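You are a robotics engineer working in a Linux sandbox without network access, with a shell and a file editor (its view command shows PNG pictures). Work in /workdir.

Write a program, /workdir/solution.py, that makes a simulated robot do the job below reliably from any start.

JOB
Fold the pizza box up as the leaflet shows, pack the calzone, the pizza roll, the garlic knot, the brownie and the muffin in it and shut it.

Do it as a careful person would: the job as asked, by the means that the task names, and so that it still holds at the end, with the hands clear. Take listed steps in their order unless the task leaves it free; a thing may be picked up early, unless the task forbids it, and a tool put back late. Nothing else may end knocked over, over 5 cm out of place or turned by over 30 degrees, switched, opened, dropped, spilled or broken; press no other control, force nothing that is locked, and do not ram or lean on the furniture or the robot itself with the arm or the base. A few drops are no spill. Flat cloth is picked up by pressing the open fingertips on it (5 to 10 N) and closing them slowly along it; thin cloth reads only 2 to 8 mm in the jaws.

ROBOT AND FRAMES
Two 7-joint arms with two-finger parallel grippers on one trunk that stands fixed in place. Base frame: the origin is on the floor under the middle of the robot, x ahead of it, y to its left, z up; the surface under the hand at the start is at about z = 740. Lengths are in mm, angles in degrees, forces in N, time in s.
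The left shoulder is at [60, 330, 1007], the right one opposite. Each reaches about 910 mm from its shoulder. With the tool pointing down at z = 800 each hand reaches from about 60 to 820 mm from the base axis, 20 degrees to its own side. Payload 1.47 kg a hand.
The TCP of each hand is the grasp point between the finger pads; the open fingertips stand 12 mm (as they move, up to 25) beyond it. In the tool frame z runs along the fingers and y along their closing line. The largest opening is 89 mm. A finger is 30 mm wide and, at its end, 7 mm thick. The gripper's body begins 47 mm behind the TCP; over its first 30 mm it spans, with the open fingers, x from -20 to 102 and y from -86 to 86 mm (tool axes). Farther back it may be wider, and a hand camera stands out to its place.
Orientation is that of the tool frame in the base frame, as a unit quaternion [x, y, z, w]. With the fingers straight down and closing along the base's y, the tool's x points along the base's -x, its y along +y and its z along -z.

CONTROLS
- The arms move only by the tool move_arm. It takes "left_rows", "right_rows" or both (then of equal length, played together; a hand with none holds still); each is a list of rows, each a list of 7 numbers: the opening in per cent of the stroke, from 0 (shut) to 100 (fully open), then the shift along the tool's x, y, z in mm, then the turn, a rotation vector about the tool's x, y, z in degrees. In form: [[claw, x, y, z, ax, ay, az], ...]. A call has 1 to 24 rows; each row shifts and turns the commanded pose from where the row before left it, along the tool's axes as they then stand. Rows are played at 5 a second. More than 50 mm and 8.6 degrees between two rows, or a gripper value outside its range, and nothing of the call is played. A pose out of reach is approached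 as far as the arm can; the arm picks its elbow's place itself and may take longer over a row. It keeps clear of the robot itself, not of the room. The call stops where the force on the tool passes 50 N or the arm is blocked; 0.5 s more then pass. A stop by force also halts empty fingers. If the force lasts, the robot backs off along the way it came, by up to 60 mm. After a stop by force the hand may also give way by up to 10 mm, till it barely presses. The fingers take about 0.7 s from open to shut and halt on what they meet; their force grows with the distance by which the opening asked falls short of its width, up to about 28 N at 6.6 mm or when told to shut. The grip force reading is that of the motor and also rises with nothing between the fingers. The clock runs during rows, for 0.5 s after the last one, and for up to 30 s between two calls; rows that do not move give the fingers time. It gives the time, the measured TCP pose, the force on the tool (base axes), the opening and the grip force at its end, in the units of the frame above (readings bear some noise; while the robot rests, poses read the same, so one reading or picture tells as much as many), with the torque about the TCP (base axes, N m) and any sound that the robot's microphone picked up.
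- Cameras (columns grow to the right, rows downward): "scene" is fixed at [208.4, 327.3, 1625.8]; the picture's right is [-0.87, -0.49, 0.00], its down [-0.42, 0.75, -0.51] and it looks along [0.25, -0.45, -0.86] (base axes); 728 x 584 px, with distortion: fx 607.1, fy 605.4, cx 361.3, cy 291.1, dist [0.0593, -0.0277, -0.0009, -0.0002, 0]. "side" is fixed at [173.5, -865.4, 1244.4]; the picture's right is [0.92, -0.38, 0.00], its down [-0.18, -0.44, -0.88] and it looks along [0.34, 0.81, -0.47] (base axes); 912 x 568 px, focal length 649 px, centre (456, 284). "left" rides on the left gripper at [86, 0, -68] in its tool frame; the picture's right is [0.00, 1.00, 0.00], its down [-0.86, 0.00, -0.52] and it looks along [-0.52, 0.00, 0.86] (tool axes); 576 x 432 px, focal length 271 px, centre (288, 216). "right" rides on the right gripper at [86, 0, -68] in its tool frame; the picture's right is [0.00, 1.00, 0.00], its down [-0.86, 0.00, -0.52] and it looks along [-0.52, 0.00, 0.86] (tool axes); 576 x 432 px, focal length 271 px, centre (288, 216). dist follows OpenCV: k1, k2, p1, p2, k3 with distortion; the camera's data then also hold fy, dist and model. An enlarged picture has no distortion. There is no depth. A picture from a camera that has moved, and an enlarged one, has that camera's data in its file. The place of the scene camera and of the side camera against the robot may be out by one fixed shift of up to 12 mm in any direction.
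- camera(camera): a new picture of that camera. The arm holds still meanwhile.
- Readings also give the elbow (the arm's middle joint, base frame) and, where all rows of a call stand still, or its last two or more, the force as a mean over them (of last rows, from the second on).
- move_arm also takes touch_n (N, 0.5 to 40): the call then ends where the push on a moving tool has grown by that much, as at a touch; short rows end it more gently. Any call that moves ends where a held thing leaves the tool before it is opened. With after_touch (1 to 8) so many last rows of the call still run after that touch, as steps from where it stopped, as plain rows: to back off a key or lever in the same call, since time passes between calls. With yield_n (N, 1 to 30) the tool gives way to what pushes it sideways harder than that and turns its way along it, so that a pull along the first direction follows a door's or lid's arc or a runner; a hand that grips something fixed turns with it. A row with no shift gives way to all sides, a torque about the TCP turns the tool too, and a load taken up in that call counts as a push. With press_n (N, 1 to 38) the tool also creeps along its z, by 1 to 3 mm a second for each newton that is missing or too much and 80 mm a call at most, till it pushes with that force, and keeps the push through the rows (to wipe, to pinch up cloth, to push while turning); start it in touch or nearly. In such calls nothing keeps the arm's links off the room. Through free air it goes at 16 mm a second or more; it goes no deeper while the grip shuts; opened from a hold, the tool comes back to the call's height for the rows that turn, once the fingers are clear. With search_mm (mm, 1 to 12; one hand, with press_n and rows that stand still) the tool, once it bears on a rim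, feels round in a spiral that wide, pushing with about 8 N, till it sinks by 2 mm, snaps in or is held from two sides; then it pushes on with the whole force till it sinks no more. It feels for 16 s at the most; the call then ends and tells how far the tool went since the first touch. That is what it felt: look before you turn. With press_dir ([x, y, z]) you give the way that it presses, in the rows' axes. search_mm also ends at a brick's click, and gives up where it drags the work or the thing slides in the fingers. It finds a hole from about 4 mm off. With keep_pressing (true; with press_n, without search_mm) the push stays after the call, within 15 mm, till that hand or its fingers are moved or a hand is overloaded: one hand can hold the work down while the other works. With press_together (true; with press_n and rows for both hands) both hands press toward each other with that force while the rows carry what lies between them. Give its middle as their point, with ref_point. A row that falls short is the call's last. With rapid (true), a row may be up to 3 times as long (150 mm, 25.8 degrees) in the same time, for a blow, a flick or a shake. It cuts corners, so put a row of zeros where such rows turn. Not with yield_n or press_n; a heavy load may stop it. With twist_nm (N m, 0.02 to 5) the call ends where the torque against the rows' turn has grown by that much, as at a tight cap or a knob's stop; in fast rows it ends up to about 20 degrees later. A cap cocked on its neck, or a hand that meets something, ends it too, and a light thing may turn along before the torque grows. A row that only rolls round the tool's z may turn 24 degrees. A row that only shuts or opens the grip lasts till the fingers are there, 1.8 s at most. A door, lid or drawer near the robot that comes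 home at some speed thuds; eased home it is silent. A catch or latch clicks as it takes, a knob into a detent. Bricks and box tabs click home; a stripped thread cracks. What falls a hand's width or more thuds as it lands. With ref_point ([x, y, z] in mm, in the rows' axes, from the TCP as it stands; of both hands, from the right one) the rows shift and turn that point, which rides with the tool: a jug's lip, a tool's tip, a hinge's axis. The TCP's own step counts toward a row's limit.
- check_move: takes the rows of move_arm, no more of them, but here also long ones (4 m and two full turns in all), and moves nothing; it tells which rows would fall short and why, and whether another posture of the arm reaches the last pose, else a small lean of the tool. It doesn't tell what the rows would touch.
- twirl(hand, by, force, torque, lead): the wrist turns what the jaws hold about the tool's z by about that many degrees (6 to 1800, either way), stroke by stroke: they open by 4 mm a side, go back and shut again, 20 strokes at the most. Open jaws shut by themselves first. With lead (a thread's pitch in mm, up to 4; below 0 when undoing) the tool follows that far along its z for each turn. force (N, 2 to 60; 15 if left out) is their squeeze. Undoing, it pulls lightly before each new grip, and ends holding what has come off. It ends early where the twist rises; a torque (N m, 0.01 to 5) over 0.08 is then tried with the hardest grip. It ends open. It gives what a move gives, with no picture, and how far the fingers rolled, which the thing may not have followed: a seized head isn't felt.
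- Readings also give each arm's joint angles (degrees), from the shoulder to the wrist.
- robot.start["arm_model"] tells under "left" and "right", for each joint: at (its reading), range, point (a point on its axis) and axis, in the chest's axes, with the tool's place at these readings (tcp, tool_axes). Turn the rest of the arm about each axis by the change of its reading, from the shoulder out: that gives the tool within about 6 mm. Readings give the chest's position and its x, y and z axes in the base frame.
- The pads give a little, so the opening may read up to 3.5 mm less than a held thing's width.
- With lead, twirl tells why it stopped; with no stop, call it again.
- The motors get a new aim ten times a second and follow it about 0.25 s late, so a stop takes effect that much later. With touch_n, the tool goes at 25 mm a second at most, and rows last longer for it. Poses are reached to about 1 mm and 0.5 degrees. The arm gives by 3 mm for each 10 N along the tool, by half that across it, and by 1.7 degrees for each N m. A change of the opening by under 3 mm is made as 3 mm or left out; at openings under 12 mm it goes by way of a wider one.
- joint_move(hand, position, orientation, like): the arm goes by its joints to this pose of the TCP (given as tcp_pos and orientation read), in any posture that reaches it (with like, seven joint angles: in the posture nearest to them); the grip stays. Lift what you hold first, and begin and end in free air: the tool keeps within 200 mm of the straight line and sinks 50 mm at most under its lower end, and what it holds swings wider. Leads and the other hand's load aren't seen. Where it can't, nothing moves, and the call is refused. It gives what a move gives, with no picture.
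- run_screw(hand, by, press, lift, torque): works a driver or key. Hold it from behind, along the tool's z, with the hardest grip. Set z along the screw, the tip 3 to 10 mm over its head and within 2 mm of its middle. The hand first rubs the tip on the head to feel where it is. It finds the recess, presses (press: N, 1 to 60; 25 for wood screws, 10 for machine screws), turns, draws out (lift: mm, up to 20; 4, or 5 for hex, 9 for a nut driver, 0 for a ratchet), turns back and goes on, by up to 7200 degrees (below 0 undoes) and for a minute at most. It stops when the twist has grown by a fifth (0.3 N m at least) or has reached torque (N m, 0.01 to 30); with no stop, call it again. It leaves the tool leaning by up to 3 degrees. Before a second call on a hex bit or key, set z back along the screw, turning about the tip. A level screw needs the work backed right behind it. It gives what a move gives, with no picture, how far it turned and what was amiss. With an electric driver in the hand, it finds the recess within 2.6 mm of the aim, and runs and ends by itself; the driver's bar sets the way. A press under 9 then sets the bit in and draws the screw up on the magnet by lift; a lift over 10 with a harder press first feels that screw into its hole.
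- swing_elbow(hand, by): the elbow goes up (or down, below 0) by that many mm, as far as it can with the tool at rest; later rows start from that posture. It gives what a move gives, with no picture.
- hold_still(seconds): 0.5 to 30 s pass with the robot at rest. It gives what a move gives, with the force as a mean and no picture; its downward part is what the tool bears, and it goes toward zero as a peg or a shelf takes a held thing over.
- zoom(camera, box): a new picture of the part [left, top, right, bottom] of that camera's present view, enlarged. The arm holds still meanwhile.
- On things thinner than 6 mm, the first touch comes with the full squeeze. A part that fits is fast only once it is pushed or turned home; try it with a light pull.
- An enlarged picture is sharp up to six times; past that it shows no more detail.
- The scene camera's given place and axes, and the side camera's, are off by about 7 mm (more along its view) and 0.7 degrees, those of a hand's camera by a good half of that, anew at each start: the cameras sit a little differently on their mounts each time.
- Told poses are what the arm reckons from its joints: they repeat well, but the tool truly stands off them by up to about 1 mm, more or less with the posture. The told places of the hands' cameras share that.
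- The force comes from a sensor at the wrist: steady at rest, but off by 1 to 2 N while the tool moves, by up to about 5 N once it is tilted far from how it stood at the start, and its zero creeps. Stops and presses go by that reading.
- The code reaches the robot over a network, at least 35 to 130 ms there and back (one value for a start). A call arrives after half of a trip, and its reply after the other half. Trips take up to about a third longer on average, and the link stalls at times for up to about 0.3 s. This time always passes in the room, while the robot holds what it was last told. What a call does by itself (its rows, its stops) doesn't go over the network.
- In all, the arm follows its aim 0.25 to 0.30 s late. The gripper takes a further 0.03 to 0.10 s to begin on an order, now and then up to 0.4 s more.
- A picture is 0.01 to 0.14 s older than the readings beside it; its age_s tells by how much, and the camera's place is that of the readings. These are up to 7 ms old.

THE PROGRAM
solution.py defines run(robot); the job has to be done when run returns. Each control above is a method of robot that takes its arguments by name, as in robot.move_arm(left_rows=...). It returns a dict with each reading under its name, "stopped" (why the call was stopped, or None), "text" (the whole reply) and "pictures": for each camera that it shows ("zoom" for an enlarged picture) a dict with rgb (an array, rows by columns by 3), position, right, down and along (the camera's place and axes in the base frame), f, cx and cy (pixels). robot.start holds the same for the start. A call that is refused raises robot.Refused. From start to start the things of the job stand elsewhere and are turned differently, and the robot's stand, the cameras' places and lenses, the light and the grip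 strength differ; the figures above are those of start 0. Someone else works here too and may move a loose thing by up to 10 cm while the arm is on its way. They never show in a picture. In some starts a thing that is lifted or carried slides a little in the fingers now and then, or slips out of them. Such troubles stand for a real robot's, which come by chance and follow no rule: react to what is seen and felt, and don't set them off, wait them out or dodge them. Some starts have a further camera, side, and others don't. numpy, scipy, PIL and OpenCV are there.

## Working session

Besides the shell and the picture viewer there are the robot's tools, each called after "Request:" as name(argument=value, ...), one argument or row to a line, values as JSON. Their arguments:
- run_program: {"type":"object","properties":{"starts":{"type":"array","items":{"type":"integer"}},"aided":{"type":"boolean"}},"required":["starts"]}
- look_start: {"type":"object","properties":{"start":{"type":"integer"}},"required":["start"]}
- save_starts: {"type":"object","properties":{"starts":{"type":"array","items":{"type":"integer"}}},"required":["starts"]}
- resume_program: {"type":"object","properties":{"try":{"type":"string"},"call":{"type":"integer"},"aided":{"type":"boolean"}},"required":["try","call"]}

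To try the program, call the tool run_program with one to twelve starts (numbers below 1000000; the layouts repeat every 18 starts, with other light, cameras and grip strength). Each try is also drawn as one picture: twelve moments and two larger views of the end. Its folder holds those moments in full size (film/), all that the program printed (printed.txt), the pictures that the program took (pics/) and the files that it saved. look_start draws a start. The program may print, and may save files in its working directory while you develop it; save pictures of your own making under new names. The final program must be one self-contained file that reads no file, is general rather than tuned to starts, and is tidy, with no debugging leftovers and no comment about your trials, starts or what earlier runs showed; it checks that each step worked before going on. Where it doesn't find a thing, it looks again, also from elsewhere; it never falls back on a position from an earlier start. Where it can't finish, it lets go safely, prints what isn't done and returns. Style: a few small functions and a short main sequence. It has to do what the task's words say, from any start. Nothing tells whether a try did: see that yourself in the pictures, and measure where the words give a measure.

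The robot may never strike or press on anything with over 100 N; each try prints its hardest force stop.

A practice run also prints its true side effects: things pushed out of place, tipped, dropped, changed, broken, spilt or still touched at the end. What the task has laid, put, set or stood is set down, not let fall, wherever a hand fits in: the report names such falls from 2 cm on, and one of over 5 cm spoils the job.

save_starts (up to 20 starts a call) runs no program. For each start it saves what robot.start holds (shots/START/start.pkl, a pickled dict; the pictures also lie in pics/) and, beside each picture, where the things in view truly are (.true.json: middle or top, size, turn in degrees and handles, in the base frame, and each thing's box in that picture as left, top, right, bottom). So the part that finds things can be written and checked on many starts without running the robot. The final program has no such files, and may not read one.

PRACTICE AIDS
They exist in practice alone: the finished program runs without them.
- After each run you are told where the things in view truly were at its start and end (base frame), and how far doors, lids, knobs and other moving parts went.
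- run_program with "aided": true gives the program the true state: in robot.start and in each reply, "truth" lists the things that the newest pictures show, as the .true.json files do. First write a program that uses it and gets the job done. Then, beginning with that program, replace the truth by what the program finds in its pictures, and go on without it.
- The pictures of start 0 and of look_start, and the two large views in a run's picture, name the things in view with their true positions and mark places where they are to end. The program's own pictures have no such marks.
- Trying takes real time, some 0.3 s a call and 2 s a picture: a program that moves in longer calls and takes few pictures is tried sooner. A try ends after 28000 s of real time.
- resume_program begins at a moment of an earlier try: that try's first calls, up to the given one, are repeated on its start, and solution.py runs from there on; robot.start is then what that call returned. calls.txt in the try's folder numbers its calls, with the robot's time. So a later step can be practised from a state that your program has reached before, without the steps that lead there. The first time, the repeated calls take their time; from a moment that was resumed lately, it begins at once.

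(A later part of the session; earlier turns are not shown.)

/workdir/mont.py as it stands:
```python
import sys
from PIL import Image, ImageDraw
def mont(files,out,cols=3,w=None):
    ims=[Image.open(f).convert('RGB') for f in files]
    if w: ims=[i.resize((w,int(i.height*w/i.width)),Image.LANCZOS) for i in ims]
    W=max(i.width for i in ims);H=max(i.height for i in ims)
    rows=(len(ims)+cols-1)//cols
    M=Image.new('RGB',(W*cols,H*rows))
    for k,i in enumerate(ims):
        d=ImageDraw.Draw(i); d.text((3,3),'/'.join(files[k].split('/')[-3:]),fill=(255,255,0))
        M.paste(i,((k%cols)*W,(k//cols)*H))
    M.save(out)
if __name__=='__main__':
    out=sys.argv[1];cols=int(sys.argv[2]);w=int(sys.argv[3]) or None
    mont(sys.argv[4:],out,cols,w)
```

```bash
cd /workdir; d=$(ls -d runs/*|tail -1); cut -c1-900 $d/printed.txt; ls $d/pics | grep png | tr '\n' ' '; head -20 $d/calls.txt | cut -c1-200
```

```text
 t=4.1 | l p=[350.4 329.8 999.9] e=[ 0.4 -0.2 -0.1] F=[0.1 0.2 0. ] w=88.7 g=0.1 | r p=[550.1 -59.5 867.8] e=[ 0.2 -0.8 -0.6] F=[0.1 0.1 0. ] w=88.7 g=0.0
[]
 t=6.6 | l p=[350.2 329.8 999.9] e=[ 0.2 -0.2 -0.1] F=[ 0.   0.  -0.1] w=88.7 g=0.0 | r p=[ 514.8 -194.7  868.3] e=[-1.2 -0.1 -0.1] F=[-0.3  0.3  0.1] w=88.7 g=0.0
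[{'name': 'pizza box lid', 'centre': [438.0, -346.0, 741.0], 'moves': 'turns', 'axis': [-0.97, 0.24, 0.0], 'pivot': [460.0, -260.0, 741.0], 'now': 0.0, 'shut_open': [90.0, 0.0]}, {'name': 'pizza box left lid wing', 'centre': [536.0, -374.0, 741.0], 'handles': [[544.0, -385.0, 741.0]], 'moves': 'turns', 'axis': [-0.24, -0.97, 0.0], 'pivot': [520.0, -367.0, 741.0], 'now': 0.0, 'shut_open': [90.0, 0.0]}]
 t=9.2 | l p=[350.3 329.8 999.9] e=[ 0.3 -0.2 -0.1] F=[0.1 0.1 0.1] w=88.7 g=0.1 | r p=[ 476.6 -349.2  868.3] e=[-0.7  0.6 -0.1] F=[0.1 0.3 0.4] w=88.7 g=0.2
[{'name': 'pizza box lid', 'centre': [438.0, -346.0, 741.0], 'moves': 'turns', 'axis': [-0.97, 0.24, 0.0], 'pivot': [460.0, -260.0, 741.0], 'now': 0.0, 'shut_open': [90.0, 0.0]}, {'name': 'pizza box left lid wing', 'centre': [536.0, -374.0, 741.0], 'handles': [[544.0, -385.0, 741.0]], 'moves': 'turns', 'axis': [-0.24, -0.97, 0.0], 'pivot': [520.0, -367.0, 741.0], 'now': 0.0, 'shut_open': [90.0, 0.0]}, {'name': 'pizza box lid flap', 'centre': [413.0, -449.0, 741.0], 'handles': [[410.0, -459.0, 741.0]], 'moves': 'turns', 'axis': [-0.97, 0.24, 0.0], 'pivot': [417.0, -433.0, 741.0], 'now': 0.0, 'shut_open': [90.0, 0.0]}, {'name': 'pizza box right lid wing', 'centre': [340.0, -325.0, 741.0], 'handles': [[327.0, -331.0, 741.0]], 'moves': 'turns', 'axis': [0.24, 0.97, 0.0], 'pivot': [356.0, -326.0, 741.0], 'now': 0.0, 'shut_open': [90.0, 0.0]}]
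taken
clock: 12.2
left_tcp_pos: [350.3, 329.7, 999.9]
left_orientation: [0.0, 1.0, 0.0, 0.0]
left_ft_force: [0.2, 0.1, 0.0]
left_ft_torque: [-0.01, 0.01, 0.0]
left_gripper_width: 88.7
left_gripper_force: 0.1
left_joint angles: [25.8, -40.1, -20.3, 143.8, -13.4, 75.0, -166.4]
left_elbow: [-67.9, 411.8, 1263.1]
right_tcp_pos: [399.2, -150.5, 949.9]
right_orientation: [0.001, 1.0, 0.0, 0.003]
right_ft_force: [0.1, 0.1, 0.2]
right_ft_torque: [0.01, 0.01, 0.01]
right_gripper_width: 88.7
right_gripper_force: 0.1
right_joint angles: [19.8, -15.6, 7.7, 136.0, 2.2, 59.3, -153.8]
right_elbow: [30.1, -333.2, 1303.0]
right joints allow a turn about the tool's z of: [360.0, -20.0]
chest position: [0.1, -0.0, 1007.0]
chest axes: [[1.0, 0.0, -0.0001], [0.0, 1.0, 0.0], [0.0001, 0.0, 1.0]]
[]
 t=13.1 | l p=[350.2 329.8 999.9] e=[ 0.2 -0.2 -0.1] F=[-0.1 -0.1  0. ] w=88.7 g=0.1 | r p=[ 399.4 -150.3  950.1] e=[-0.6 -0.3  0.1] F=[-0.1 -0.1  0.2] w=88.7 g=0.0
 t=16.1 | l p=[ 386.1  185.5 1000.7] e=[-13.9  55.5   0.7] F=[-0.1  0.2  0. ] w=88.7 g=0.1 | r p=[ 399.4 -150.9  950.1] e=[-0.6 -0.9  0.1] F=[ 0.1 -0.1  0.1] w=88.7 g=0.0
 t=24.2 | l p=[ 385.7  186.1 1000.9] e=[-14.3  56.1   0.9] F=[-0.1  0.1  0. ] w=88.7 g=0.1 | r p=[ 399.6 -150.8  950.2] e=[-0.4 -0.8  0.2] F=[-0.1 -0.3  0.2] w=44.9 g=0.0
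 t=25.1 | l p=[ 385.7  186.1 1000.9] e=[-14.3  56.1   0.9] F=[-0.1  0.2  0. ] w=88.7 g=0.1 | r p=[ 399.6 -150.8  950.2] e=[-0.4 -0.8  0.2] F=[-0.1 -0.2  0.3] w=44.9 g=0.0
 t=33.2 | l p=[ 385.7  186.1 1000.9] e=[-14.3  56.1   0.9] F=[-0.1  0.   0. ] w=88.7 g=0.1 | r p=[ 399.6 -150.5  950.3] e=[-0.4 -0.5  0.3] F=[ 0.  -0.2  0.1] w=0.0 g=22.4
 t=34.1 | l p=[ 385.7  186.1 1000.9] e=[-14.3  56.1   0.9] F=[0.  0.2 0. ] w=88.7 g=0.0 | r p=[ 399.6 -150.5  950.3] e=[-0.4 -0.5  0.3] F=[-0.2 -0.3  0.2] w=0.0 g=22.5
000_left.png 000_right.png 000_scene.png 000_side.png 003_right.png 004_zoom.png 005_zoom.png 006_zoom.png 007_zoom.png 010_right.png 011_zoom.png 012_zoom.png 013_zoom.png 014_zoom.png 016_right.png 017_zoom.png 018_zoom.png 019_zoom.png 020_zoom.png 025_left.png 026_zoom.png 029_left.png 030_zoom.png 035_left.png 036_zoom.png 038_left.png 039_zoom.png 044_left.png 045_zoom.png 048_left.png 049_zoom.png 1 1.7 s move_arm
2 4.1 s move_arm
3 4.3 s camera
4 4.4 s zoom
5 4.5 s zoom
6 4.7 s zoom
7 4.9 s zoom
8 6.6 s move_arm
9 6.7 s camera
10 6.9 s zoom
11 7.0 s zoom
12 7.2 s zoom
13 7.3 s zoom
14 9.2 s move_arm
15 9.3 s camera
16 9.5 s zoom
17 9.7 s zoom
18 9.8 s zoom
19 9.9 s zoom
20 12.2 s move_arm
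```

```bash
cd /workdir; cat > tools.py <<'EOF'
import json,glob,numpy as np,cv2
from PIL import Image
def load(f):
    f=f.replace('.png','').replace('.json','')
    j=json.load(open(f+'.json')); j['rgb']=np.array(Image.open(f+'.png').convert('RGB')); return j
def proj(p,P):
    d=np.asarray(P,float)-p['position']; z=d@np.array(p['along']); x=d@np.array(p['right'])/z; y=d@np.array(p['down'])/z
    if 'dist' in p:
        k1,k2,p1,p2,k3=p['dist']; r2=x*x+y*y; k=1+k1*r2+k2*r2**2+k3*r2**3
        x,y=x*k+2*p1*x*y+p2*(r2+2*x*x),y*k+p1*(r2+2*y*y)+2*p2*x*y
    return np.stack([p['cx']+p['f']*x,p['cy']+p.get('fy',p['f'])*y],-1)
def rect(p,o,eu,ev,ur,vr,s):
    u=np.arange(ur[0],ur[1],1/s);v=np.arange(vr[0],vr[1],1/s)
    P=np.array(o)+u[None,:,None]*np.array(eu)+v[:,None,None]*np.array(ev)
    q=(proj(p,P)-0.5).astype(np.float32)
    return cv2.remap(p['rgb'],q[...,0],q[...,1],cv2.INTER_LINEAR)
def grid(im,ur,vr,s,d=10):
    o=im.copy()
    for u in range(int(np.ceil(ur[0]/d))*d,int(ur[1]),d):
        x=int(round((u-ur[0])*s)); cv2.line(o,(x,0),(x,o.shape[0]),(0,255,255) if u%50==0 else (0,120,255),1)
    for v in range(int(np.ceil(vr[0]/d))*d,int(vr[1]),d):
        y=int(round((v-vr[0])*s)); cv2.line(o,(0,y),(o.shape[1],y),(0,255,255) if v%50==0 else (0,120,255),1)
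    o=cv2.addWeighted(im,.75,o,.25,0)
    for u in range(int(np.ceil(ur[0]/50))*50,int(ur[1]),50): cv2.putText(o,str(u),(int((u-ur[0])*s)+2,12),0,.4,(255,255,0))
    for v in range(int(np.ceil(vr[0]/50))*50,int(vr[1]),50): cv2.putText(o,str(v),(2,int((v-vr[0])*s)-2),0,.4,(255,255,0))
    return o
EOF
python3 - <<'EOF'
from tools import *
d='runs/003_start0/pics/'
a=np.radians(166-180);eu=np.array([np.cos(a),np.sin(a),0]);ev=np.array([-np.sin(a),np.cos(a),0])
o=[493,-127,742.8];s=3.2
vr=(-370,200);ur=(-145,145)
acc=0;w=0
for n in (4,5,6,7,11,12,13,14,17,18,19,20):
    p=load(d+f'{n:03d}_zoom')
    im=rect(p,o,ev,eu,vr,ur,s).astype(float)
    H,W=p['rgb'].shape[:2]
    m=np.zeros((H,W),np.uint8);m[3:-3,3:-3]=1
    m=m*(cv2.erode((p['rgb'].sum(2)>150).astype(np.uint8)|cv2.morphologyEx((p['rgb'].sum(2)>150).astype(np.uint8),cv2.MORPH_CLOSE,np.ones((15,15))),np.ones((9,9))))
    mm=rect({**p,'rgb':m.astype(np.float32)},o,ev,eu,vr,ur,s)
    v=np.arange(vr[0],vr[1],1/s)
    vc=(np.array(p['position'])-o)@ev
    mm=mm*np.exp(-((v-vc)/40)**2)[None,:]
    acc=acc+im*mm[...,None];w=w+mm
im=(acc/np.maximum(w,1e-12)[...,None]*1.5).clip(0,255).astype(np.uint8)
Image.fromarray(grid(im,vr,ur,s)).save('v/a.png')
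EOF
python3 mont.py v/b.png 3 0 runs/003_start0/pics/0{26,36,45,30,39,49}_zoom.png
```

```text
(no output)
```

View /workdir/v/a.png

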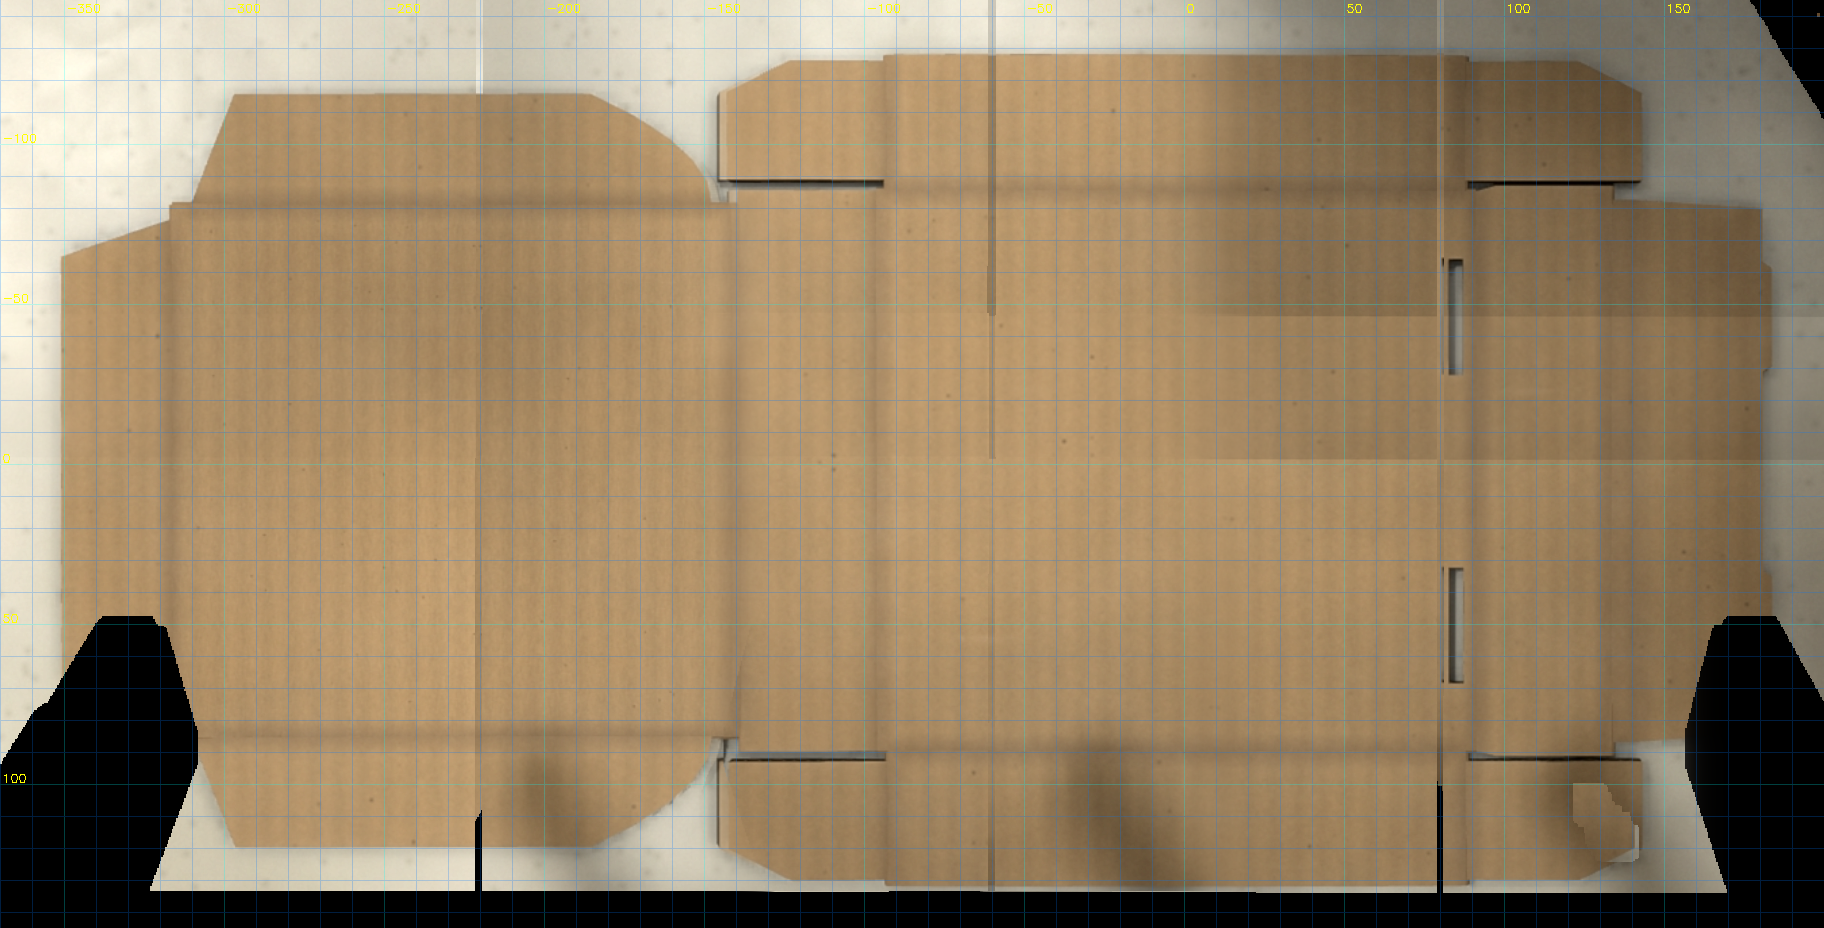

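View /workdir/v/b.png

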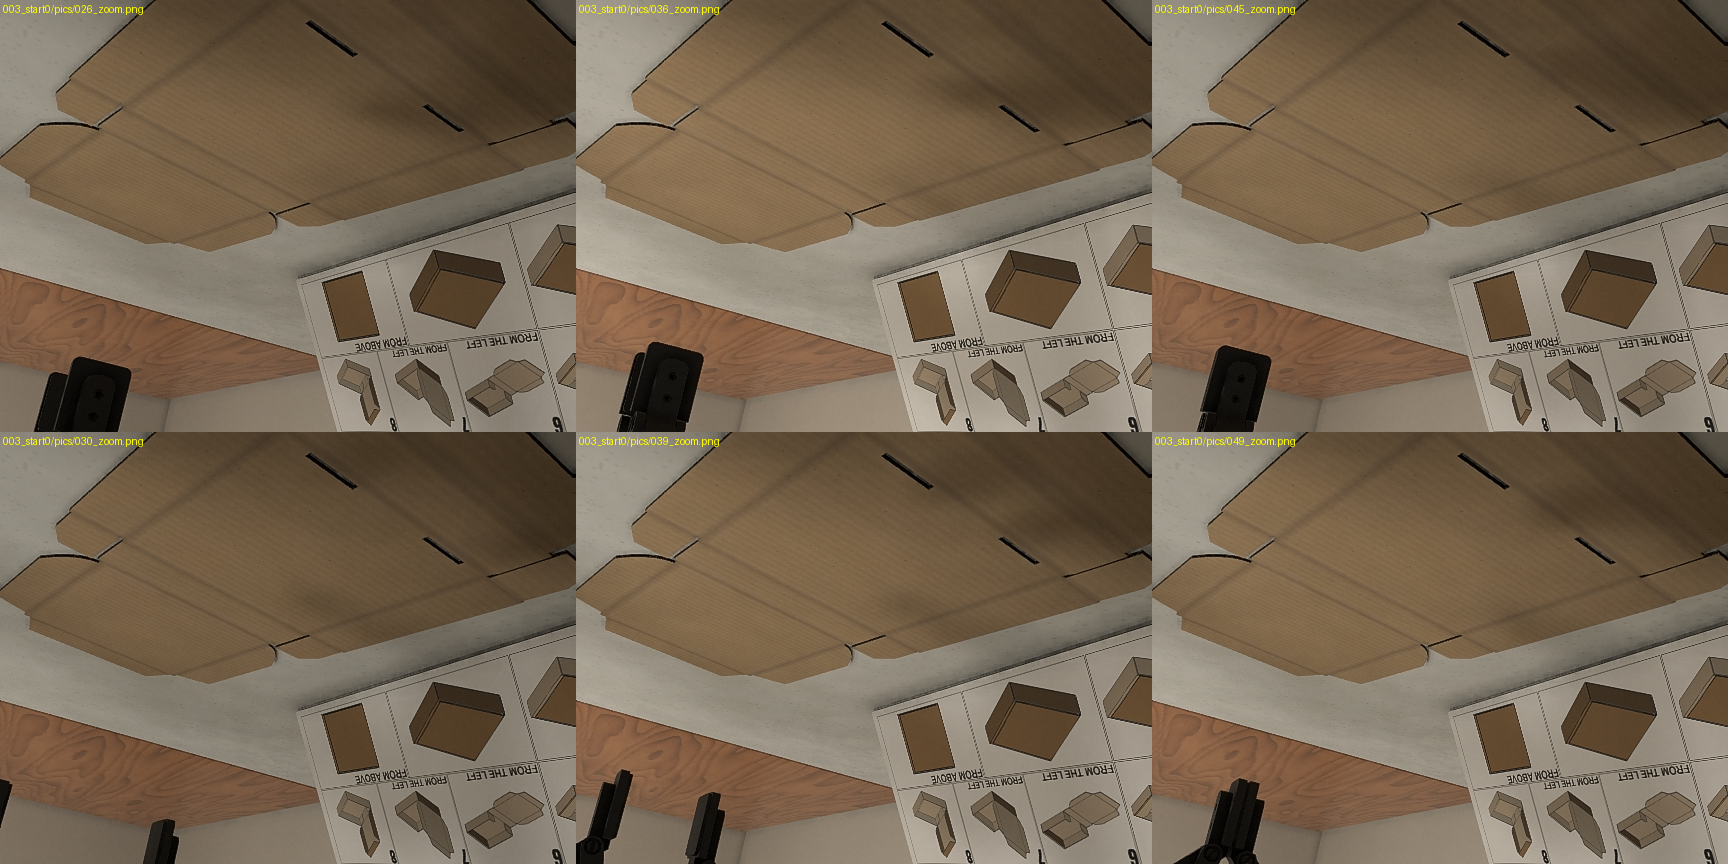

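```bash
cd /workdir
cat > lib0.py <<'EOF'
import numpy as np, cv2
from scipy.spatial.transform import Rotation as Rot
np.set_printoptions(precision=1,suppress=True,linewidth=200)
def rot(axis,deg):
    a=np.array(axis,float); return Rot.from_rotvec(a/np.linalg.norm(a)*np.radians(deg)).as_matrix()
X,Y,Z=np.eye(3)
DOWN=np.diag([-1.,1,-1])
def frame(z,y):
    z=np.array(z,float);z/=np.linalg.norm(z);y=np.array(y,float);y=y-z*(y@z);y/=np.linalg.norm(y)
    return np.c_[np.cross(y,z),y,z]
def join(a):
    return Rot.from_rotvec([a[0],a[1],0],degrees=True).as_matrix()@rot(Z,a[2])@DOWN
def split(R,near):
    ax=np.cross(-Z,R[:,2]); n=np.linalg.norm(ax)
    sw=ax/max(n,1e-12)*np.arctan2(n,-R[2,2])
    T=Rot.from_rotvec(-sw).as_matrix()@R@DOWN
    yaw=np.degrees(np.arctan2(T[1,0],T[0,0]))
    return np.r_[np.degrees(sw[:2]),(yaw-near+180)%360-180+near]
MID={'left':150,'right':-150}
class Rig:
    def __init__(s,robot):
        s.robot=robot; s.last=robot.start; s.cmd={}; s.claw={}; s.n=0
        for h in ('left','right'):
            s.cmd[h]=s.pose(h); s.claw[h]=min(100,robot.start[h+'_gripper_width']/0.887)
    def pose(s,h):
        return np.array(s.last[h+'_tcp_pos'],float),Rot.from_quat(s.last[h+'_orientation']).as_matrix()
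    def force(s,h): return np.array(s.last[h+'_ft_force'],float)
    def sync(s,h): s.cmd[h]=s.pose(h)
    def move(s,step=30,turn=8,left=None,right=None,**kw):
        ways={h:w for h,w in (('left',left),('right',right)) if w is not None}
        segs={}
        for h,way in ways.items():
            p,R=s.cmd[h]; c=s.claw[h]; a=split(R,MID[h]); segs[h]=[]
            for w in way:
                q=p if w[0] is None else np.array(w[0],float)
                b=a if len(w)<2 or w[1] is None else split(w[1],MID[h])
                if abs(abs(b[2]-a[2])-360)<25: b=split(w[1],a[2])
                c=c if len(w)<3 or w[2] is None else w[2]
                segs[h].append((p,a,q,b,c)); p,a=q,b
        ends={h:[(*s.cmd[h],s.claw[h])] for h in ways}
        for i in range(len(next(iter(segs.values())))):
            n=1
            for h in ways:
                p,a,q,b,c=segs[h][i]
                n=max(n,int(np.ceil(np.linalg.norm(q-p)/step-1e-6)),int(np.ceil((np.linalg.norm((b-a)[:2])+abs(b[2]-a[2]))/turn-1e-6)))
            for h in ways:
                p,a,q,b,c=segs[h][i]
                ends[h]+=[(p+(q-p)*k/n,join(a+(b-a)*k/n),c) for k in range(1,n+1)]
        out={h:[[float(e[2]),*map(float,d[1].T@(e[0]-d[0])),*map(float,Rot.from_matrix(d[1].T@e[1]).as_rotvec(degrees=True))] for d,e in zip(E,E[1:])] for h,E in ends.items()}
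        N=len(next(iter(out.values())))
        for a in range(0,N,24):
            r=s.robot.move_arm(**{h+'_rows':out[h][a:a+24] for h in ways},**kw); s.last={**s.last,**r}; s.n+=1
            for h in ways:
                e=ends[h][min(a+24,N)]; s.cmd[h]=e[:2]; s.claw[h]=e[2]
            if r['stopped'] or 'press_n' in kw or 'yield_n' in kw:
                for h in ways: s.sync(h)
                if r['stopped']:
                    if 'touch_n' not in kw: print('STOP',r['stopped'])
                    break
        return r
    def go(s,h,p=None,R=None,claw=None,**kw):
        return s.move(**{h:[(p,R,claw)]},**kw)
    def by(s,h,d,**kw): return s.go(h,s.cmd[h][0]+np.array(d,float),**kw)
    def show(s,tag='',hands=('left','right')):
        o=tag+' t=%.1f'%s.last['clock']
        for h in hands:
            o+=f" | {h[0]} p={s.pose(h)[0]} e={s.pose(h)[0]-s.cmd[h][0]} F={s.force(h)} w={s.last[h+'_gripper_width']} g={s.last[h+'_gripper_force']}"
        print(o)
def truth(r,name):
    for t in r.get('truth',[]):
        if t['name']==name: return t
def proj(p,P):
    d=np.asarray(P,float)-p['position']; z=d@np.array(p['along']); x=d@np.array(p['right'])/z; y=d@np.array(p['down'])/z
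    return np.stack([p['cx']+p['f']*x,p['cy']+p.get('fy',p['f'])*y],-1)
def snap(g,cam,P,mm=300):
    if not hasattr(g,'cams'): g.cams={}
    if cam not in g.cams: g.cams[cam]=g.robot.start['pictures'].get(cam) or g.robot.camera(camera=cam)['pictures'][cam]
    p=g.cams[cam]; H,W=p['rgb'].shape[:2]; c=proj(p,P); w=mm*p['f']/np.linalg.norm(np.array(P)-p['position'])/2; h=w*H/W
    c=np.clip(c,[w,h],[W-w,H-h])
    r=g.robot.zoom(camera=cam,box=[int(c[0]-w),int(c[1]-h),int(c[0]+w),int(c[1]+h)])
    b=truth(r,'pizza box')
    print('   ',b and (b['centre'],b['yaw'],b['tilt']),{t['name'][10:]:t['now'] for t in r.get('truth',[]) if 'now' in t and abs(t['now'])>0.5})
    return r
EOF
cat > e2.py <<'EOF'
def run(robot):
    g=Rig(robot)
    g.move(left=[([400,200,1000],join([0,0,270])),([400,130,900],join([-59,0,270]))],right=[([400,-150,950],DOWN),([400,-150,920],DOWN)]); g.show()
    for claw,yaw in ((100,0),(0,0),(0,-90),(50,-90),(100,-90)):
        g.go('right',R=join([0,0,yaw]),claw=claw); g.go('right');g.show()
        robot.zoom(camera='left',box=[140,110,440,335])
    g.go('left',[400,300,1000],join([0,0,270]))
    for claw in (100,75,50,25,12,0):
        g.go('right',[500,-520,780],join([0,0,-90]),claw)
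        r=g.go('right',[500,-520,740],touch_n=3,step=3); g.show(str(claw),['right']); print(r['stopped'])
        g.go('right'); g.show(' still',['right'])
        g.by('right',[0,0,-1]); g.show(' -1',['right'])
        g.by('right',[0,0,-1]); g.show(' -2',['right'])
        g.go('right'); g.show(' still',['right'])
        g.by('right',[0,0,20])
    print(r['text'])
EOF
cat lib0.py e2.py > solution.py
```

```text
(no output)
```

Request:
run_program(
  starts=[0],
)

```text
start 0: the program ran to its end; ended at 78 s after 60 calls; force stops 0; side effects: none; picture: runs/004_start0/film.png
truly, at the start (base frame, mm): pizza box middle [493.0, -127.0, 741.0], turned 166.0 degrees; calzone middle [305.0, 168.0, 764.0], turned -72.0 degrees; pizza box inside top [493.0, -129.0, 743.0], turned 166.0 degrees; pizza roll middle [401.0, 203.0, 763.0], turned -72.0 degrees; garlic knot middle [498.0, 234.0, 763.0], turned -72.0 degrees; brownie middle [375.0, 119.0, 763.0], turned -72.0 degrees; muffin middle [472.0, 150.0, 766.0], turned -72.0 degrees; bread board middle [413.0, 169.0, 746.0], turned -72.0 degrees; pizza box right side middle [386.0, -100.0, 741.0], turned to 0.0 degrees (shut 90.0, open 0.0); pizza box back wall middle [465.0, -239.0, 741.0], turned to -0.0 degrees (shut 90.0, open 0.0); pizza box right back ear middle [358.0, -212.0, 741.0], turned to 0.0 degrees (shut 90.0, open 0.0); pizza box front wall middle [521.0, -15.0, 741.0], turned to -0.0 degrees (shut 90.0, open 0.0); pizza box right front ear middle [415.0, 14.0, 741.0], turned to -0.0 degrees (shut 90.0, open 0.0); pizza box left side middle [601.0, -154.0, 741.0], turned to 0.0 degrees (shut 90.0, open 0.0); pizza box wall top middle [527.0, 10.0, 741.0], turned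 to 0.0 degrees (shut 90.0, open 0.0); pizza box left back ear middle [572.0, -265.0, 741.0], turned to 0.0 degrees (shut 90.0, open 0.0)
truly, at the end (base frame, mm): pizza box middle [493.0, -127.0, 741.0], turned 166.0 degrees; calzone middle [305.0, 168.0, 764.0], turned -72.0 degrees; pizza box inside top [493.0, -129.0, 743.0], turned 166.0 degrees; pizza roll middle [401.0, 203.0, 763.0], turned -72.0 degrees; garlic knot middle [498.0, 234.0, 763.0], turned -72.0 degrees; brownie middle [375.0, 119.0, 763.0], turned -72.0 degrees; muffin middle [472.0, 150.0, 766.0], turned -72.0 degrees; pizza box lid flap middle [413.0, -449.0, 741.0], turned to 0.0 degrees (shut 90.0, open 0.0); pizza box left lid wing middle [536.0, -374.0, 741.0], turned to 0.0 degrees (shut 90.0, open 0.0); pizza box lid middle [438.0, -346.0, 741.0], turned to 0.0 degrees (shut 90.0, open 0.0); pizza box right lid wing middle [340.0, -325.0, 741.0], turned to 0.0 degrees (shut 90.0, open 0.0); pizza box left back ear middle [572.0, -265.0, 741.0], turned to 0.0 degrees (shut 90.0, open 0.0); bread board middle [413.0, 169.0, 746.0], turned -72.0 degrees; pizza box back wall middle [465.0, -239.0, 741.0], turned to -0.0 degrees (shut 90.0, open 0.0); pizza box right back ear middle [358.0, -212.0, 741.0], turned to 0.0 degrees (shut 90.0, open 0.0); pizza box left side middle [601.0, -154.0, 741.0], turned to 0.0 degrees (shut 90.0, open 0.0)
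truly, parts that move: pizza box right side turns from 90 (shut) to 0 (open) degrees: 0 at the start, 0 to 0 on the way, 0 at the end; pizza box back wall turns from 90 (shut) to 0 (open) degrees: -0 at the start, -0 to -0 on the way, -0 at the end; pizza box right back ear turns from 90 (shut) to 0 (open) degrees: 0 at the start, 0 to 0 on the way, 0 at the end; pizza box front wall turns from 90 (shut) to 0 (open) degrees: -0 at the start, -0 to -0 on the way, -0 at the end; pizza box right front ear turns from 90 (shut) to 0 (open) degrees: -0 at the start, -0 to -0 on the way, -0 at the end; pizza box left side turns from 90 (shut) to 0 (open) degrees: 0 at the start, 0 to 0 on the way, 0 at the end; pizza box wall top turns from 90 (shut) to 0 (open) degrees: 0 at the start, 0 to 0 on the way, 0 at the end; pizza box left back ear turns from 90 (shut) to 0 (open) degrees: 0 at the start, 0 to 0 on the way, 0 at the end
 r p=[ 500.3 -519.5  765. ] e=[-0.2 -0.2  0. ] F=[0.  0.  0.4] w=21.8 g=0.1
 -1 t=58.4 | r p=[ 500.4 -519.5  765. ] e=[-0.1 -0.2  1. ] F=[-0.7  0.5  2.8] w=22.1 g=0.8
 -2 t=59.3 | r p=[ 500.4 -519.5  764.9] e=[-0.1 -0.2  1.9] F=[-1.8  1.   5.4] w=22.1 g=0.3
 still t=60.2 | r p=[ 500.4 -519.5  764.9] e=[-0.1 -0.2  1.9] F=[-1.9  0.9  5.3] w=22.1 g=0.9
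12 t=64.8 | r p=[ 500.2 -519.9  765.1] e=[0. 0. 0.] F=[-0.2  0.2  0.7] w=10.9 g=0.5
stopped in row 7 (right hand): the force on the tool changed by as much as was asked; the commanded pose now lies on the row's line, as far along as the tool got
 still t=65.7 | r p=[ 500.1 -520.   765.1] e=[-0.1 -0.1  0. ] F=[0.1 0.1 0.5] w=10.9 g=0.0
 -1 t=66.6 | r p=[ 500.1 -520.   765.1] e=[-0.1 -0.1  1. ] F=[-0.4  0.3  2.8] w=10.9 g=0.5
 -2 t=67.5 | r p=[ 500.2 -520.   765. ] e=[ 0.  -0.1  1.9] F=[-1.2  0.8  5.2] w=10.9 g=0.6
 still t=68.5 | r p=[ 500.2 -520.   765. ] e=[ 0.  -0.1  1.9] F=[-1.3  0.9  5.1] w=10.9 g=0.2
0 t=73.2 | r p=[ 499.6 -520.3  764.4] e=[0. 0. 0.] F=[ 0.1 -0.2  0.2] w=0.0 g=22.5
stopped in row 8 (right hand): the force on the tool changed by as much as was asked; the commanded pose now lies on the row's line, as far along as the tool got
 still t=74.0 | r p=[ 499.6 -520.3  764.4] e=[0. 0. 0.] F=[ 0.  -0.4  0.5] w=0.0 g=22.4
 -1 t=75.0 | r p=[ 499.6 -520.3  764.4] e=[0. 0. 1.] F=[-0.9  0.3  2.8] w=0.0 g=22.6
 -2 t=76.0 | r p=[ 499.6 -520.3  764.4] e=[0. 0. 2.] F=[-1.9  0.8  5.3] w=0.0 g=22.6
 still t=76.9 | r p=[ 499.6 -520.3  764.4] e=[0. 0. 2.] F=[-1.9  0.8  5.3] w=0.0 g=23.0
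clock: 73.2
left_tcp_pos: [400.0, 299.9, 999.7]
left_orientation: [0.705, 0.709, 0.001, 0.002]
left_ft_force: [0.1, -0.1, 0.1]
left_ft_torque: [0.01, 0.01, 0.01]
left_gripper_width: 88.7
left_gripper_force: 0.0
left_joint angles: [-12.2, -27.5, 14.6, 136.8, 7.2, 69.9, 88.7]
left_elbow: [-25.0, 298.1, 1290.0]
right_tcp_pos: [499.6, -520.3, 764.4]
right_orientation: [0.708, 0.707, 0.001, 0.0]
right_ft_force: [0.1, -0.2, 0.2]
right_ft_torque: [0.02, 0.01, 0.0]
right_gripper_width: 0.0
right_gripper_force: 22.5
right_joint angles: [19.0, 29.1, -42.3, 125.0, 32.8, 37.3, -136.5]
right_elbow: [237.9, -306.0, 1244.0]
right joints allow a turn about the tool's z of: [330.0, -100.0]
chest position: [0.0, -0.0, 1007.0]
chest axes: [[1.0, 0.0, 0.0], [0.0, 1.0, 0.0], [0.0, 0.0, 1.0]]
stopped in row 8 (right hand): the force on the tool changed by as much as was asked; the commanded pose now lies on the row's line, as far along as the tool got
```

```bash
cd /workdir; d=$(ls -d runs/*|tail -1); head -50 $d/printed.txt | cut -c1-200; python3 - <<'EOF'
from tools import *
import glob
d=sorted(glob.glob('runs/*'))[-1]
ims=[]
for f in sorted(glob.glob(d+'/pics/*zoom.png')):
    p=load(f); ur=(-110,110);vr=(-170,40)
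    im=rect(p,[400,-150,920],[1,0,0],[0,0,-1],ur,vr,2.8)
    im=(255*(im/255.)**0.55).astype(np.uint8)
    ims.append(grid(im,ur,vr,2.8))
ims.append(ims[0]*0)
Image.fromarray(np.vstack([np.hstack(ims[:3]),np.hstack(ims[3:6])])).save('v/a.png')
print(p['position'])
EOF
```

```text
 t=9.8 | l p=[400.  129.7 899.1] e=[ 0.  -0.3 -0.9] F=[0.1 0.1 0.1] w=88.7 g=0.0 | r p=[ 399.3 -150.   918.3] e=[-0.7  0.  -1.7] F=[ 0.  -0.2  0.2] w=88.7 g=0.1
 t=11.6 | l p=[399.9 129.9 899.2] e=[-0.1 -0.1 -0.8] F=[0.  0.1 0.2] w=88.7 g=0.1 | r p=[ 399.3 -149.9  918.6] e=[-0.7  0.1 -1.4] F=[ 0.  -0.1  0.3] w=88.7 g=0.0
 t=14.1 | l p=[399.9 129.9 899.2] e=[-0.1 -0.1 -0.8] F=[0.  0.1 0.2] w=88.7 g=0.0 | r p=[ 399.3 -149.9  918.6] e=[-0.7  0.1 -1.4] F=[ 0.  -0.1  0.3] w=0.0 g=22.9
 t=18.2 | l p=[399.9 129.9 899.2] e=[-0.1 -0.1 -0.8] F=[-0.1  0.1  0.1] w=88.7 g=0.1 | r p=[ 399.5 -149.9  918.3] e=[-0.5  0.1 -1.7] F=[-0.1  0.   0.3] w=0.0 g=22.8
 t=20.5 | l p=[399.9 129.9 899.2] e=[-0.1 -0.1 -0.8] F=[0.  0.  0.1] w=88.7 g=0.1 | r p=[ 399.6 -149.9  918.3] e=[-0.4  0.1 -1.7] F=[-0.2  0.   0.3] w=44.9 g=0.0
 t=22.9 | l p=[399.9 129.9 899.2] e=[-0.1 -0.1 -0.8] F=[0.  0.  0.1] w=88.7 g=0.1 | r p=[ 399.6 -149.9  918.3] e=[-0.4  0.1 -1.7] F=[-0.1 -0.1  0.4] w=88.7 g=0.1
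100 t=31.6 | r p=[ 498.7 -519.4  752.2] e=[0. 0. 0.] F=[ 0.1 -0.4  0.9] w=88.7 g=0.1
stopped in row 11 (right hand): the force on the tool changed by as much as was asked; the commanded pose now lies on the row's line, as far along as the tool got
 still t=32.5 | r p=[ 498.7 -519.3  752.3] e=[0.  0.1 0.1] F=[-0.2 -0.5  0.7] w=88.7 g=0.5
 -1 t=33.6 | r p=[ 498.8 -519.3  752.2] e=[0.1 0.1 1. ] F=[-0.4  0.   2.6] w=88.7 g=0.7
 -2 t=34.5 | r p=[ 498.9 -519.3  752.2] e=[0.2 0.1 2. ] F=[-1.4  0.6  5.4] w=88.7 g=0.8
 still t=35.4 | r p=[ 498.9 -519.3  752.2] e=[0.2 0.1 2. ] F=[-1.5  0.6  5.4] w=88.7 g=1.0
75 t=40.2 | r p=[ 500.5 -519.9  759.5] e=[0. 0. 0.] F=[ 0.1 -0.2  0.6] w=66.6 g=0.3
stopped in row 9 (right hand): the force on the tool changed by as much as was asked; the commanded pose now lies on the row's line, as far along as the tool got
 still t=41.1 | r p=[ 500.5 -519.7  759.5] e=[0.  0.2 0. ] F=[ 0.  -0.4  0.7] w=66.6 g=0.5
 -1 t=42.0 | r p=[ 500.6 -519.7  759.4] e=[0.1 0.2 0.9] F=[-0.5  0.3  2.8] w=67.3 g=0.8
 -2 t=42.9 | r p=[ 500.6 -519.7  759.4] e=[0.1 0.2 1.9] F=[0.1 1.2 4.8] w=67.3 g=0.8
 still t=43.8 | r p=[ 500.6 -519.7  759.4] e=[0.1 0.2 1.9] F=[0.1 1.3 4.8] w=67.3 g=0.5
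50 t=48.4 | r p=[ 499.5 -520.7  763.5] e=[0. 0. 0.] F=[ 0.  -0.1  0.6] w=44.9 g=0.0
stopped in row 8 (right hand): the force on the tool changed by as much as was asked; the commanded pose now lies on the row's line, as far along as the tool got
 still t=49.4 | r p=[ 499.5 -520.6  763.5] e=[0.  0.1 0. ] F=[-0.1  0.   0.5] w=44.9 g=0.1
 -1 t=50.3 | r p=[ 500.2 -520.5  763.4] e=[0.7 0.2 0.9] F=[-1.5 -0.3  3. ] w=44.9 g=0.4
 -2 t=51.3 | r p=[ 500.2 -520.5  763.4] e=[0.7 0.2 1.9] F=[-0.6 -0.8  4.6] w=45.2 g=0.8
 still t=52.2 | r p=[ 500.2 -520.5  763.4] e=[0.7 0.2 1.9] F=[-0.6 -0.7  4.3] w=45.2 g=0.5
25 t=56.6 | r p=[ 500.5 -519.3  765. ] e=[0. 0. 0.] F=[0.  0.4 1. ] w=21.8 g=0.0
stopped in row 7 (right hand): the force on the tool changed by as much as was asked; the commanded pose now lies on the row's line, as far along as the tool got
 still t=57.5 | r p=[ 500.3 -519.5  765. ] e=[-0.2 -0.2  0. ] F=[0.  0.  0.4] w=21.8 g=0.1
 -1 t=58.4 | r p=[ 500.4 -519.5  765. ] e=[-0.1 -0.2  1. ] F=[-0.7  0.5  2.8] w=22.1 g=0.8
 -2 t=59.3 | r p=[ 500.4 -519.5  764.9] e=[-0.1 -0.2  1.9] F=[-1.8  1.   5.4] w=22.1 g=0.3
 still t=60.2 | r p=[ 500.4 -519.5  764.9] e=[-0.1 -0.2  1.9] F=[-1.9  0.9  5.3] w=22.1 g=0.9
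12 t=64.8 | r p=[ 500.2 -519.9  765.1] e=[0. 0. 0.] F=[-0.2  0.2  0.7] w=10.9 g=0.5
stopped in row 7 (right hand): the force on the tool changed by as much as was asked; the commanded pose now lies on the row's line, as far along as the tool got
 still t=65.7 | r p=[ 500.1 -520.   765.1] e=[-0.1 -0.1  0. ] F=[0.1 0.1 0.5] w=10.9 g=0.0
 -1 t=66.6 | r p=[ 500.1 -520.   765.1] e=[-0.1 -0.1  1. ] F=[-0.4  0.3  2.8] w=10.9 g=0.5
 -2 t=67.5 | r p=[ 500.2 -520.   765. ] e=[ 0.  -0.1  1.9] F=[-1.2  0.8  5.2] w=10.9 g=0.6
 still t=68.5 | r p=[ 500.2 -520.   765. ] e=[ 0.  -0.1  1.9] F=[-1.3  0.9  5.1] w=10.9 g=0.2
0 t=73.2 | r p=[ 499.6 -520.3  764.4] e=[0. 0. 0.] F=[ 0.1 -0.2  0.2] w=0.0 g=22.5
stopped in row 8 (right hand): the force on the tool changed by as much as was asked; the commanded pose now lies on the row's line, as far along as the tool got
 still t=74.0 | r p=[ 499.6 -520.3  764.4] e=[0. 0. 0.] F=[ 0.  -0.4  0.5] w=0.0 g=22.4
 -1 t=75.0 | r p=[ 499.6 -520.3  764.4] e=[0. 0. 1.] F=[-0.9  0.3  2.8] w=0.0 g=22.6
 -2 t=76.0 | r p=[ 499.6 -520.3  764.4] e=[0. 0. 2.] F=[-1.9  0.8  5.3] w=0.0 g=22.6
 still t=76.9 | r p=[ 499.6 -520.3  764.4] e=[0. 0. 2.] F=[-1.9  0.8  5.3] w=0.0 g=23.0
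clock: 73.2
left_tcp_pos: [400.0, 299.9, 999.7]
left_orientation: [0.705, 0.709, 0.001, 0.002]
left_ft_force: [0.1, -0.1, 0.1]
left_ft_torque: [0.01, 0.01, 0.01]
left_gripper_width: 88.7
left_gripper_force: 0.0
left_joint angles: [-12.2, -27.5, 14.6, 136.8, 7.2, 69.9, 88.7]
[400.2, 232.6, 860.3]
```

View /workdir/v/a.png

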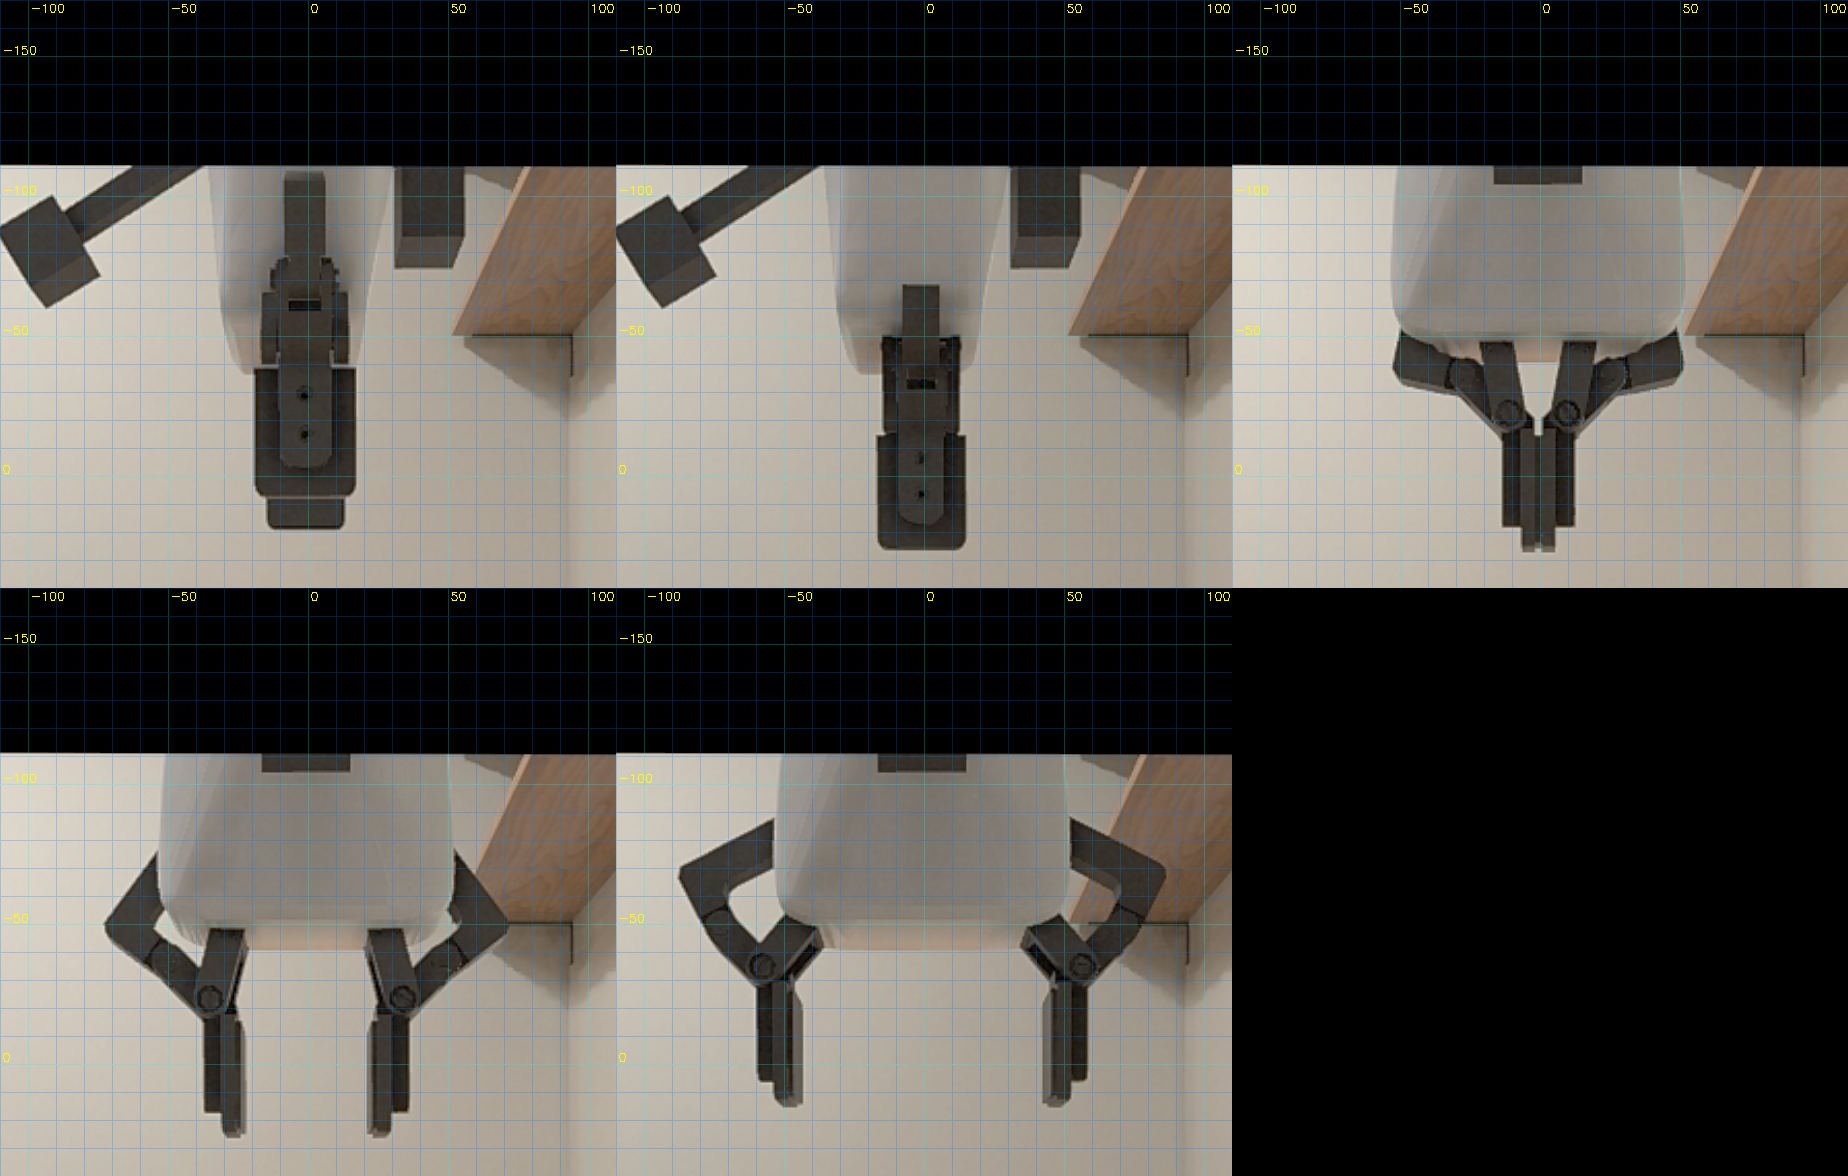

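```bash
cd /workdir
cat > e3.py <<'EOF'
def run(robot):
    g=Rig(robot)
    b=truth(robot.start,'pizza box'); yaw=b['yaw']-180; c=np.array(b['centre']);B=rot(Z,yaw)
    c0=c+B@[0,-50,0]
    g.move(left=[([400,200,1000],join([0,0,180]),0)],right=[([c0[0],c0[1],800],join([0,0,-180+yaw]),100)])
    g.go('right',[c0[0],c0[1],750],touch_n=3,step=4); g.show('touch',['right'])
    g.by('right',[0,0,-2]); g.show('press',['right'])
    C=np.array([430,-150,740.])
    g.go('right',[430,-200,g.cmd['right'][0][2]],join([0,0,-180]),step=8,turn=2); g.show('drag',['right'])
    g.by('right',[0,0,60])
    r=snap(g,'side',C,450); b=truth(r,'pizza box'); yaw=b['yaw']-180; C=np.array([*b['centre'][:2],740]);B=rot(Z,(yaw+180)%360-180)
    W=lambda *p:C+B@p
    Rl=B@join([-20,0,180]); Rr=B@join([0,0,-270])
    g.move(left=[(W(30,55,60)-Rl[:,2]*24.4,Rl,0)],right=[(W(-145,-20,60),Rr,0)])
    g.go('left',W(30,55,0)-Rl[:,2]*24.4,touch_n=3,step=4); g.by('left',[0,0,-7]); g.show('hold')
    g.go('right',W(-145,-20,20),touch_n=2,step=4); g.show('table',['right'])
    z0=g.cmd['right'][0][2]
    g.by('right',[0,0,0.5])
    g.by('right',B@[20,0,0],touch_n=3,step=1); g.show('edge')
    e=B.T@(g.cmd['right'][0]-C); print(e)
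    snap(g,'side',W(-100,-20,20),200)
    g.by('right',B@[1,0,0]); g.show('pre',['right'])
    for a in (3,6,10,15,20,30,45,60):
        t=np.radians(a)
        g.go('right',W(*(e+[1+41*(1-np.cos(t)),0,41*np.sin(t)])),step=2); g.show(str(a),['right'])
        if a in (10,30,60): snap(g,'side',W(-100,-20,20),200)
EOF
cat lib0.py e3.py > solution.py
```

```text
(no output)
```

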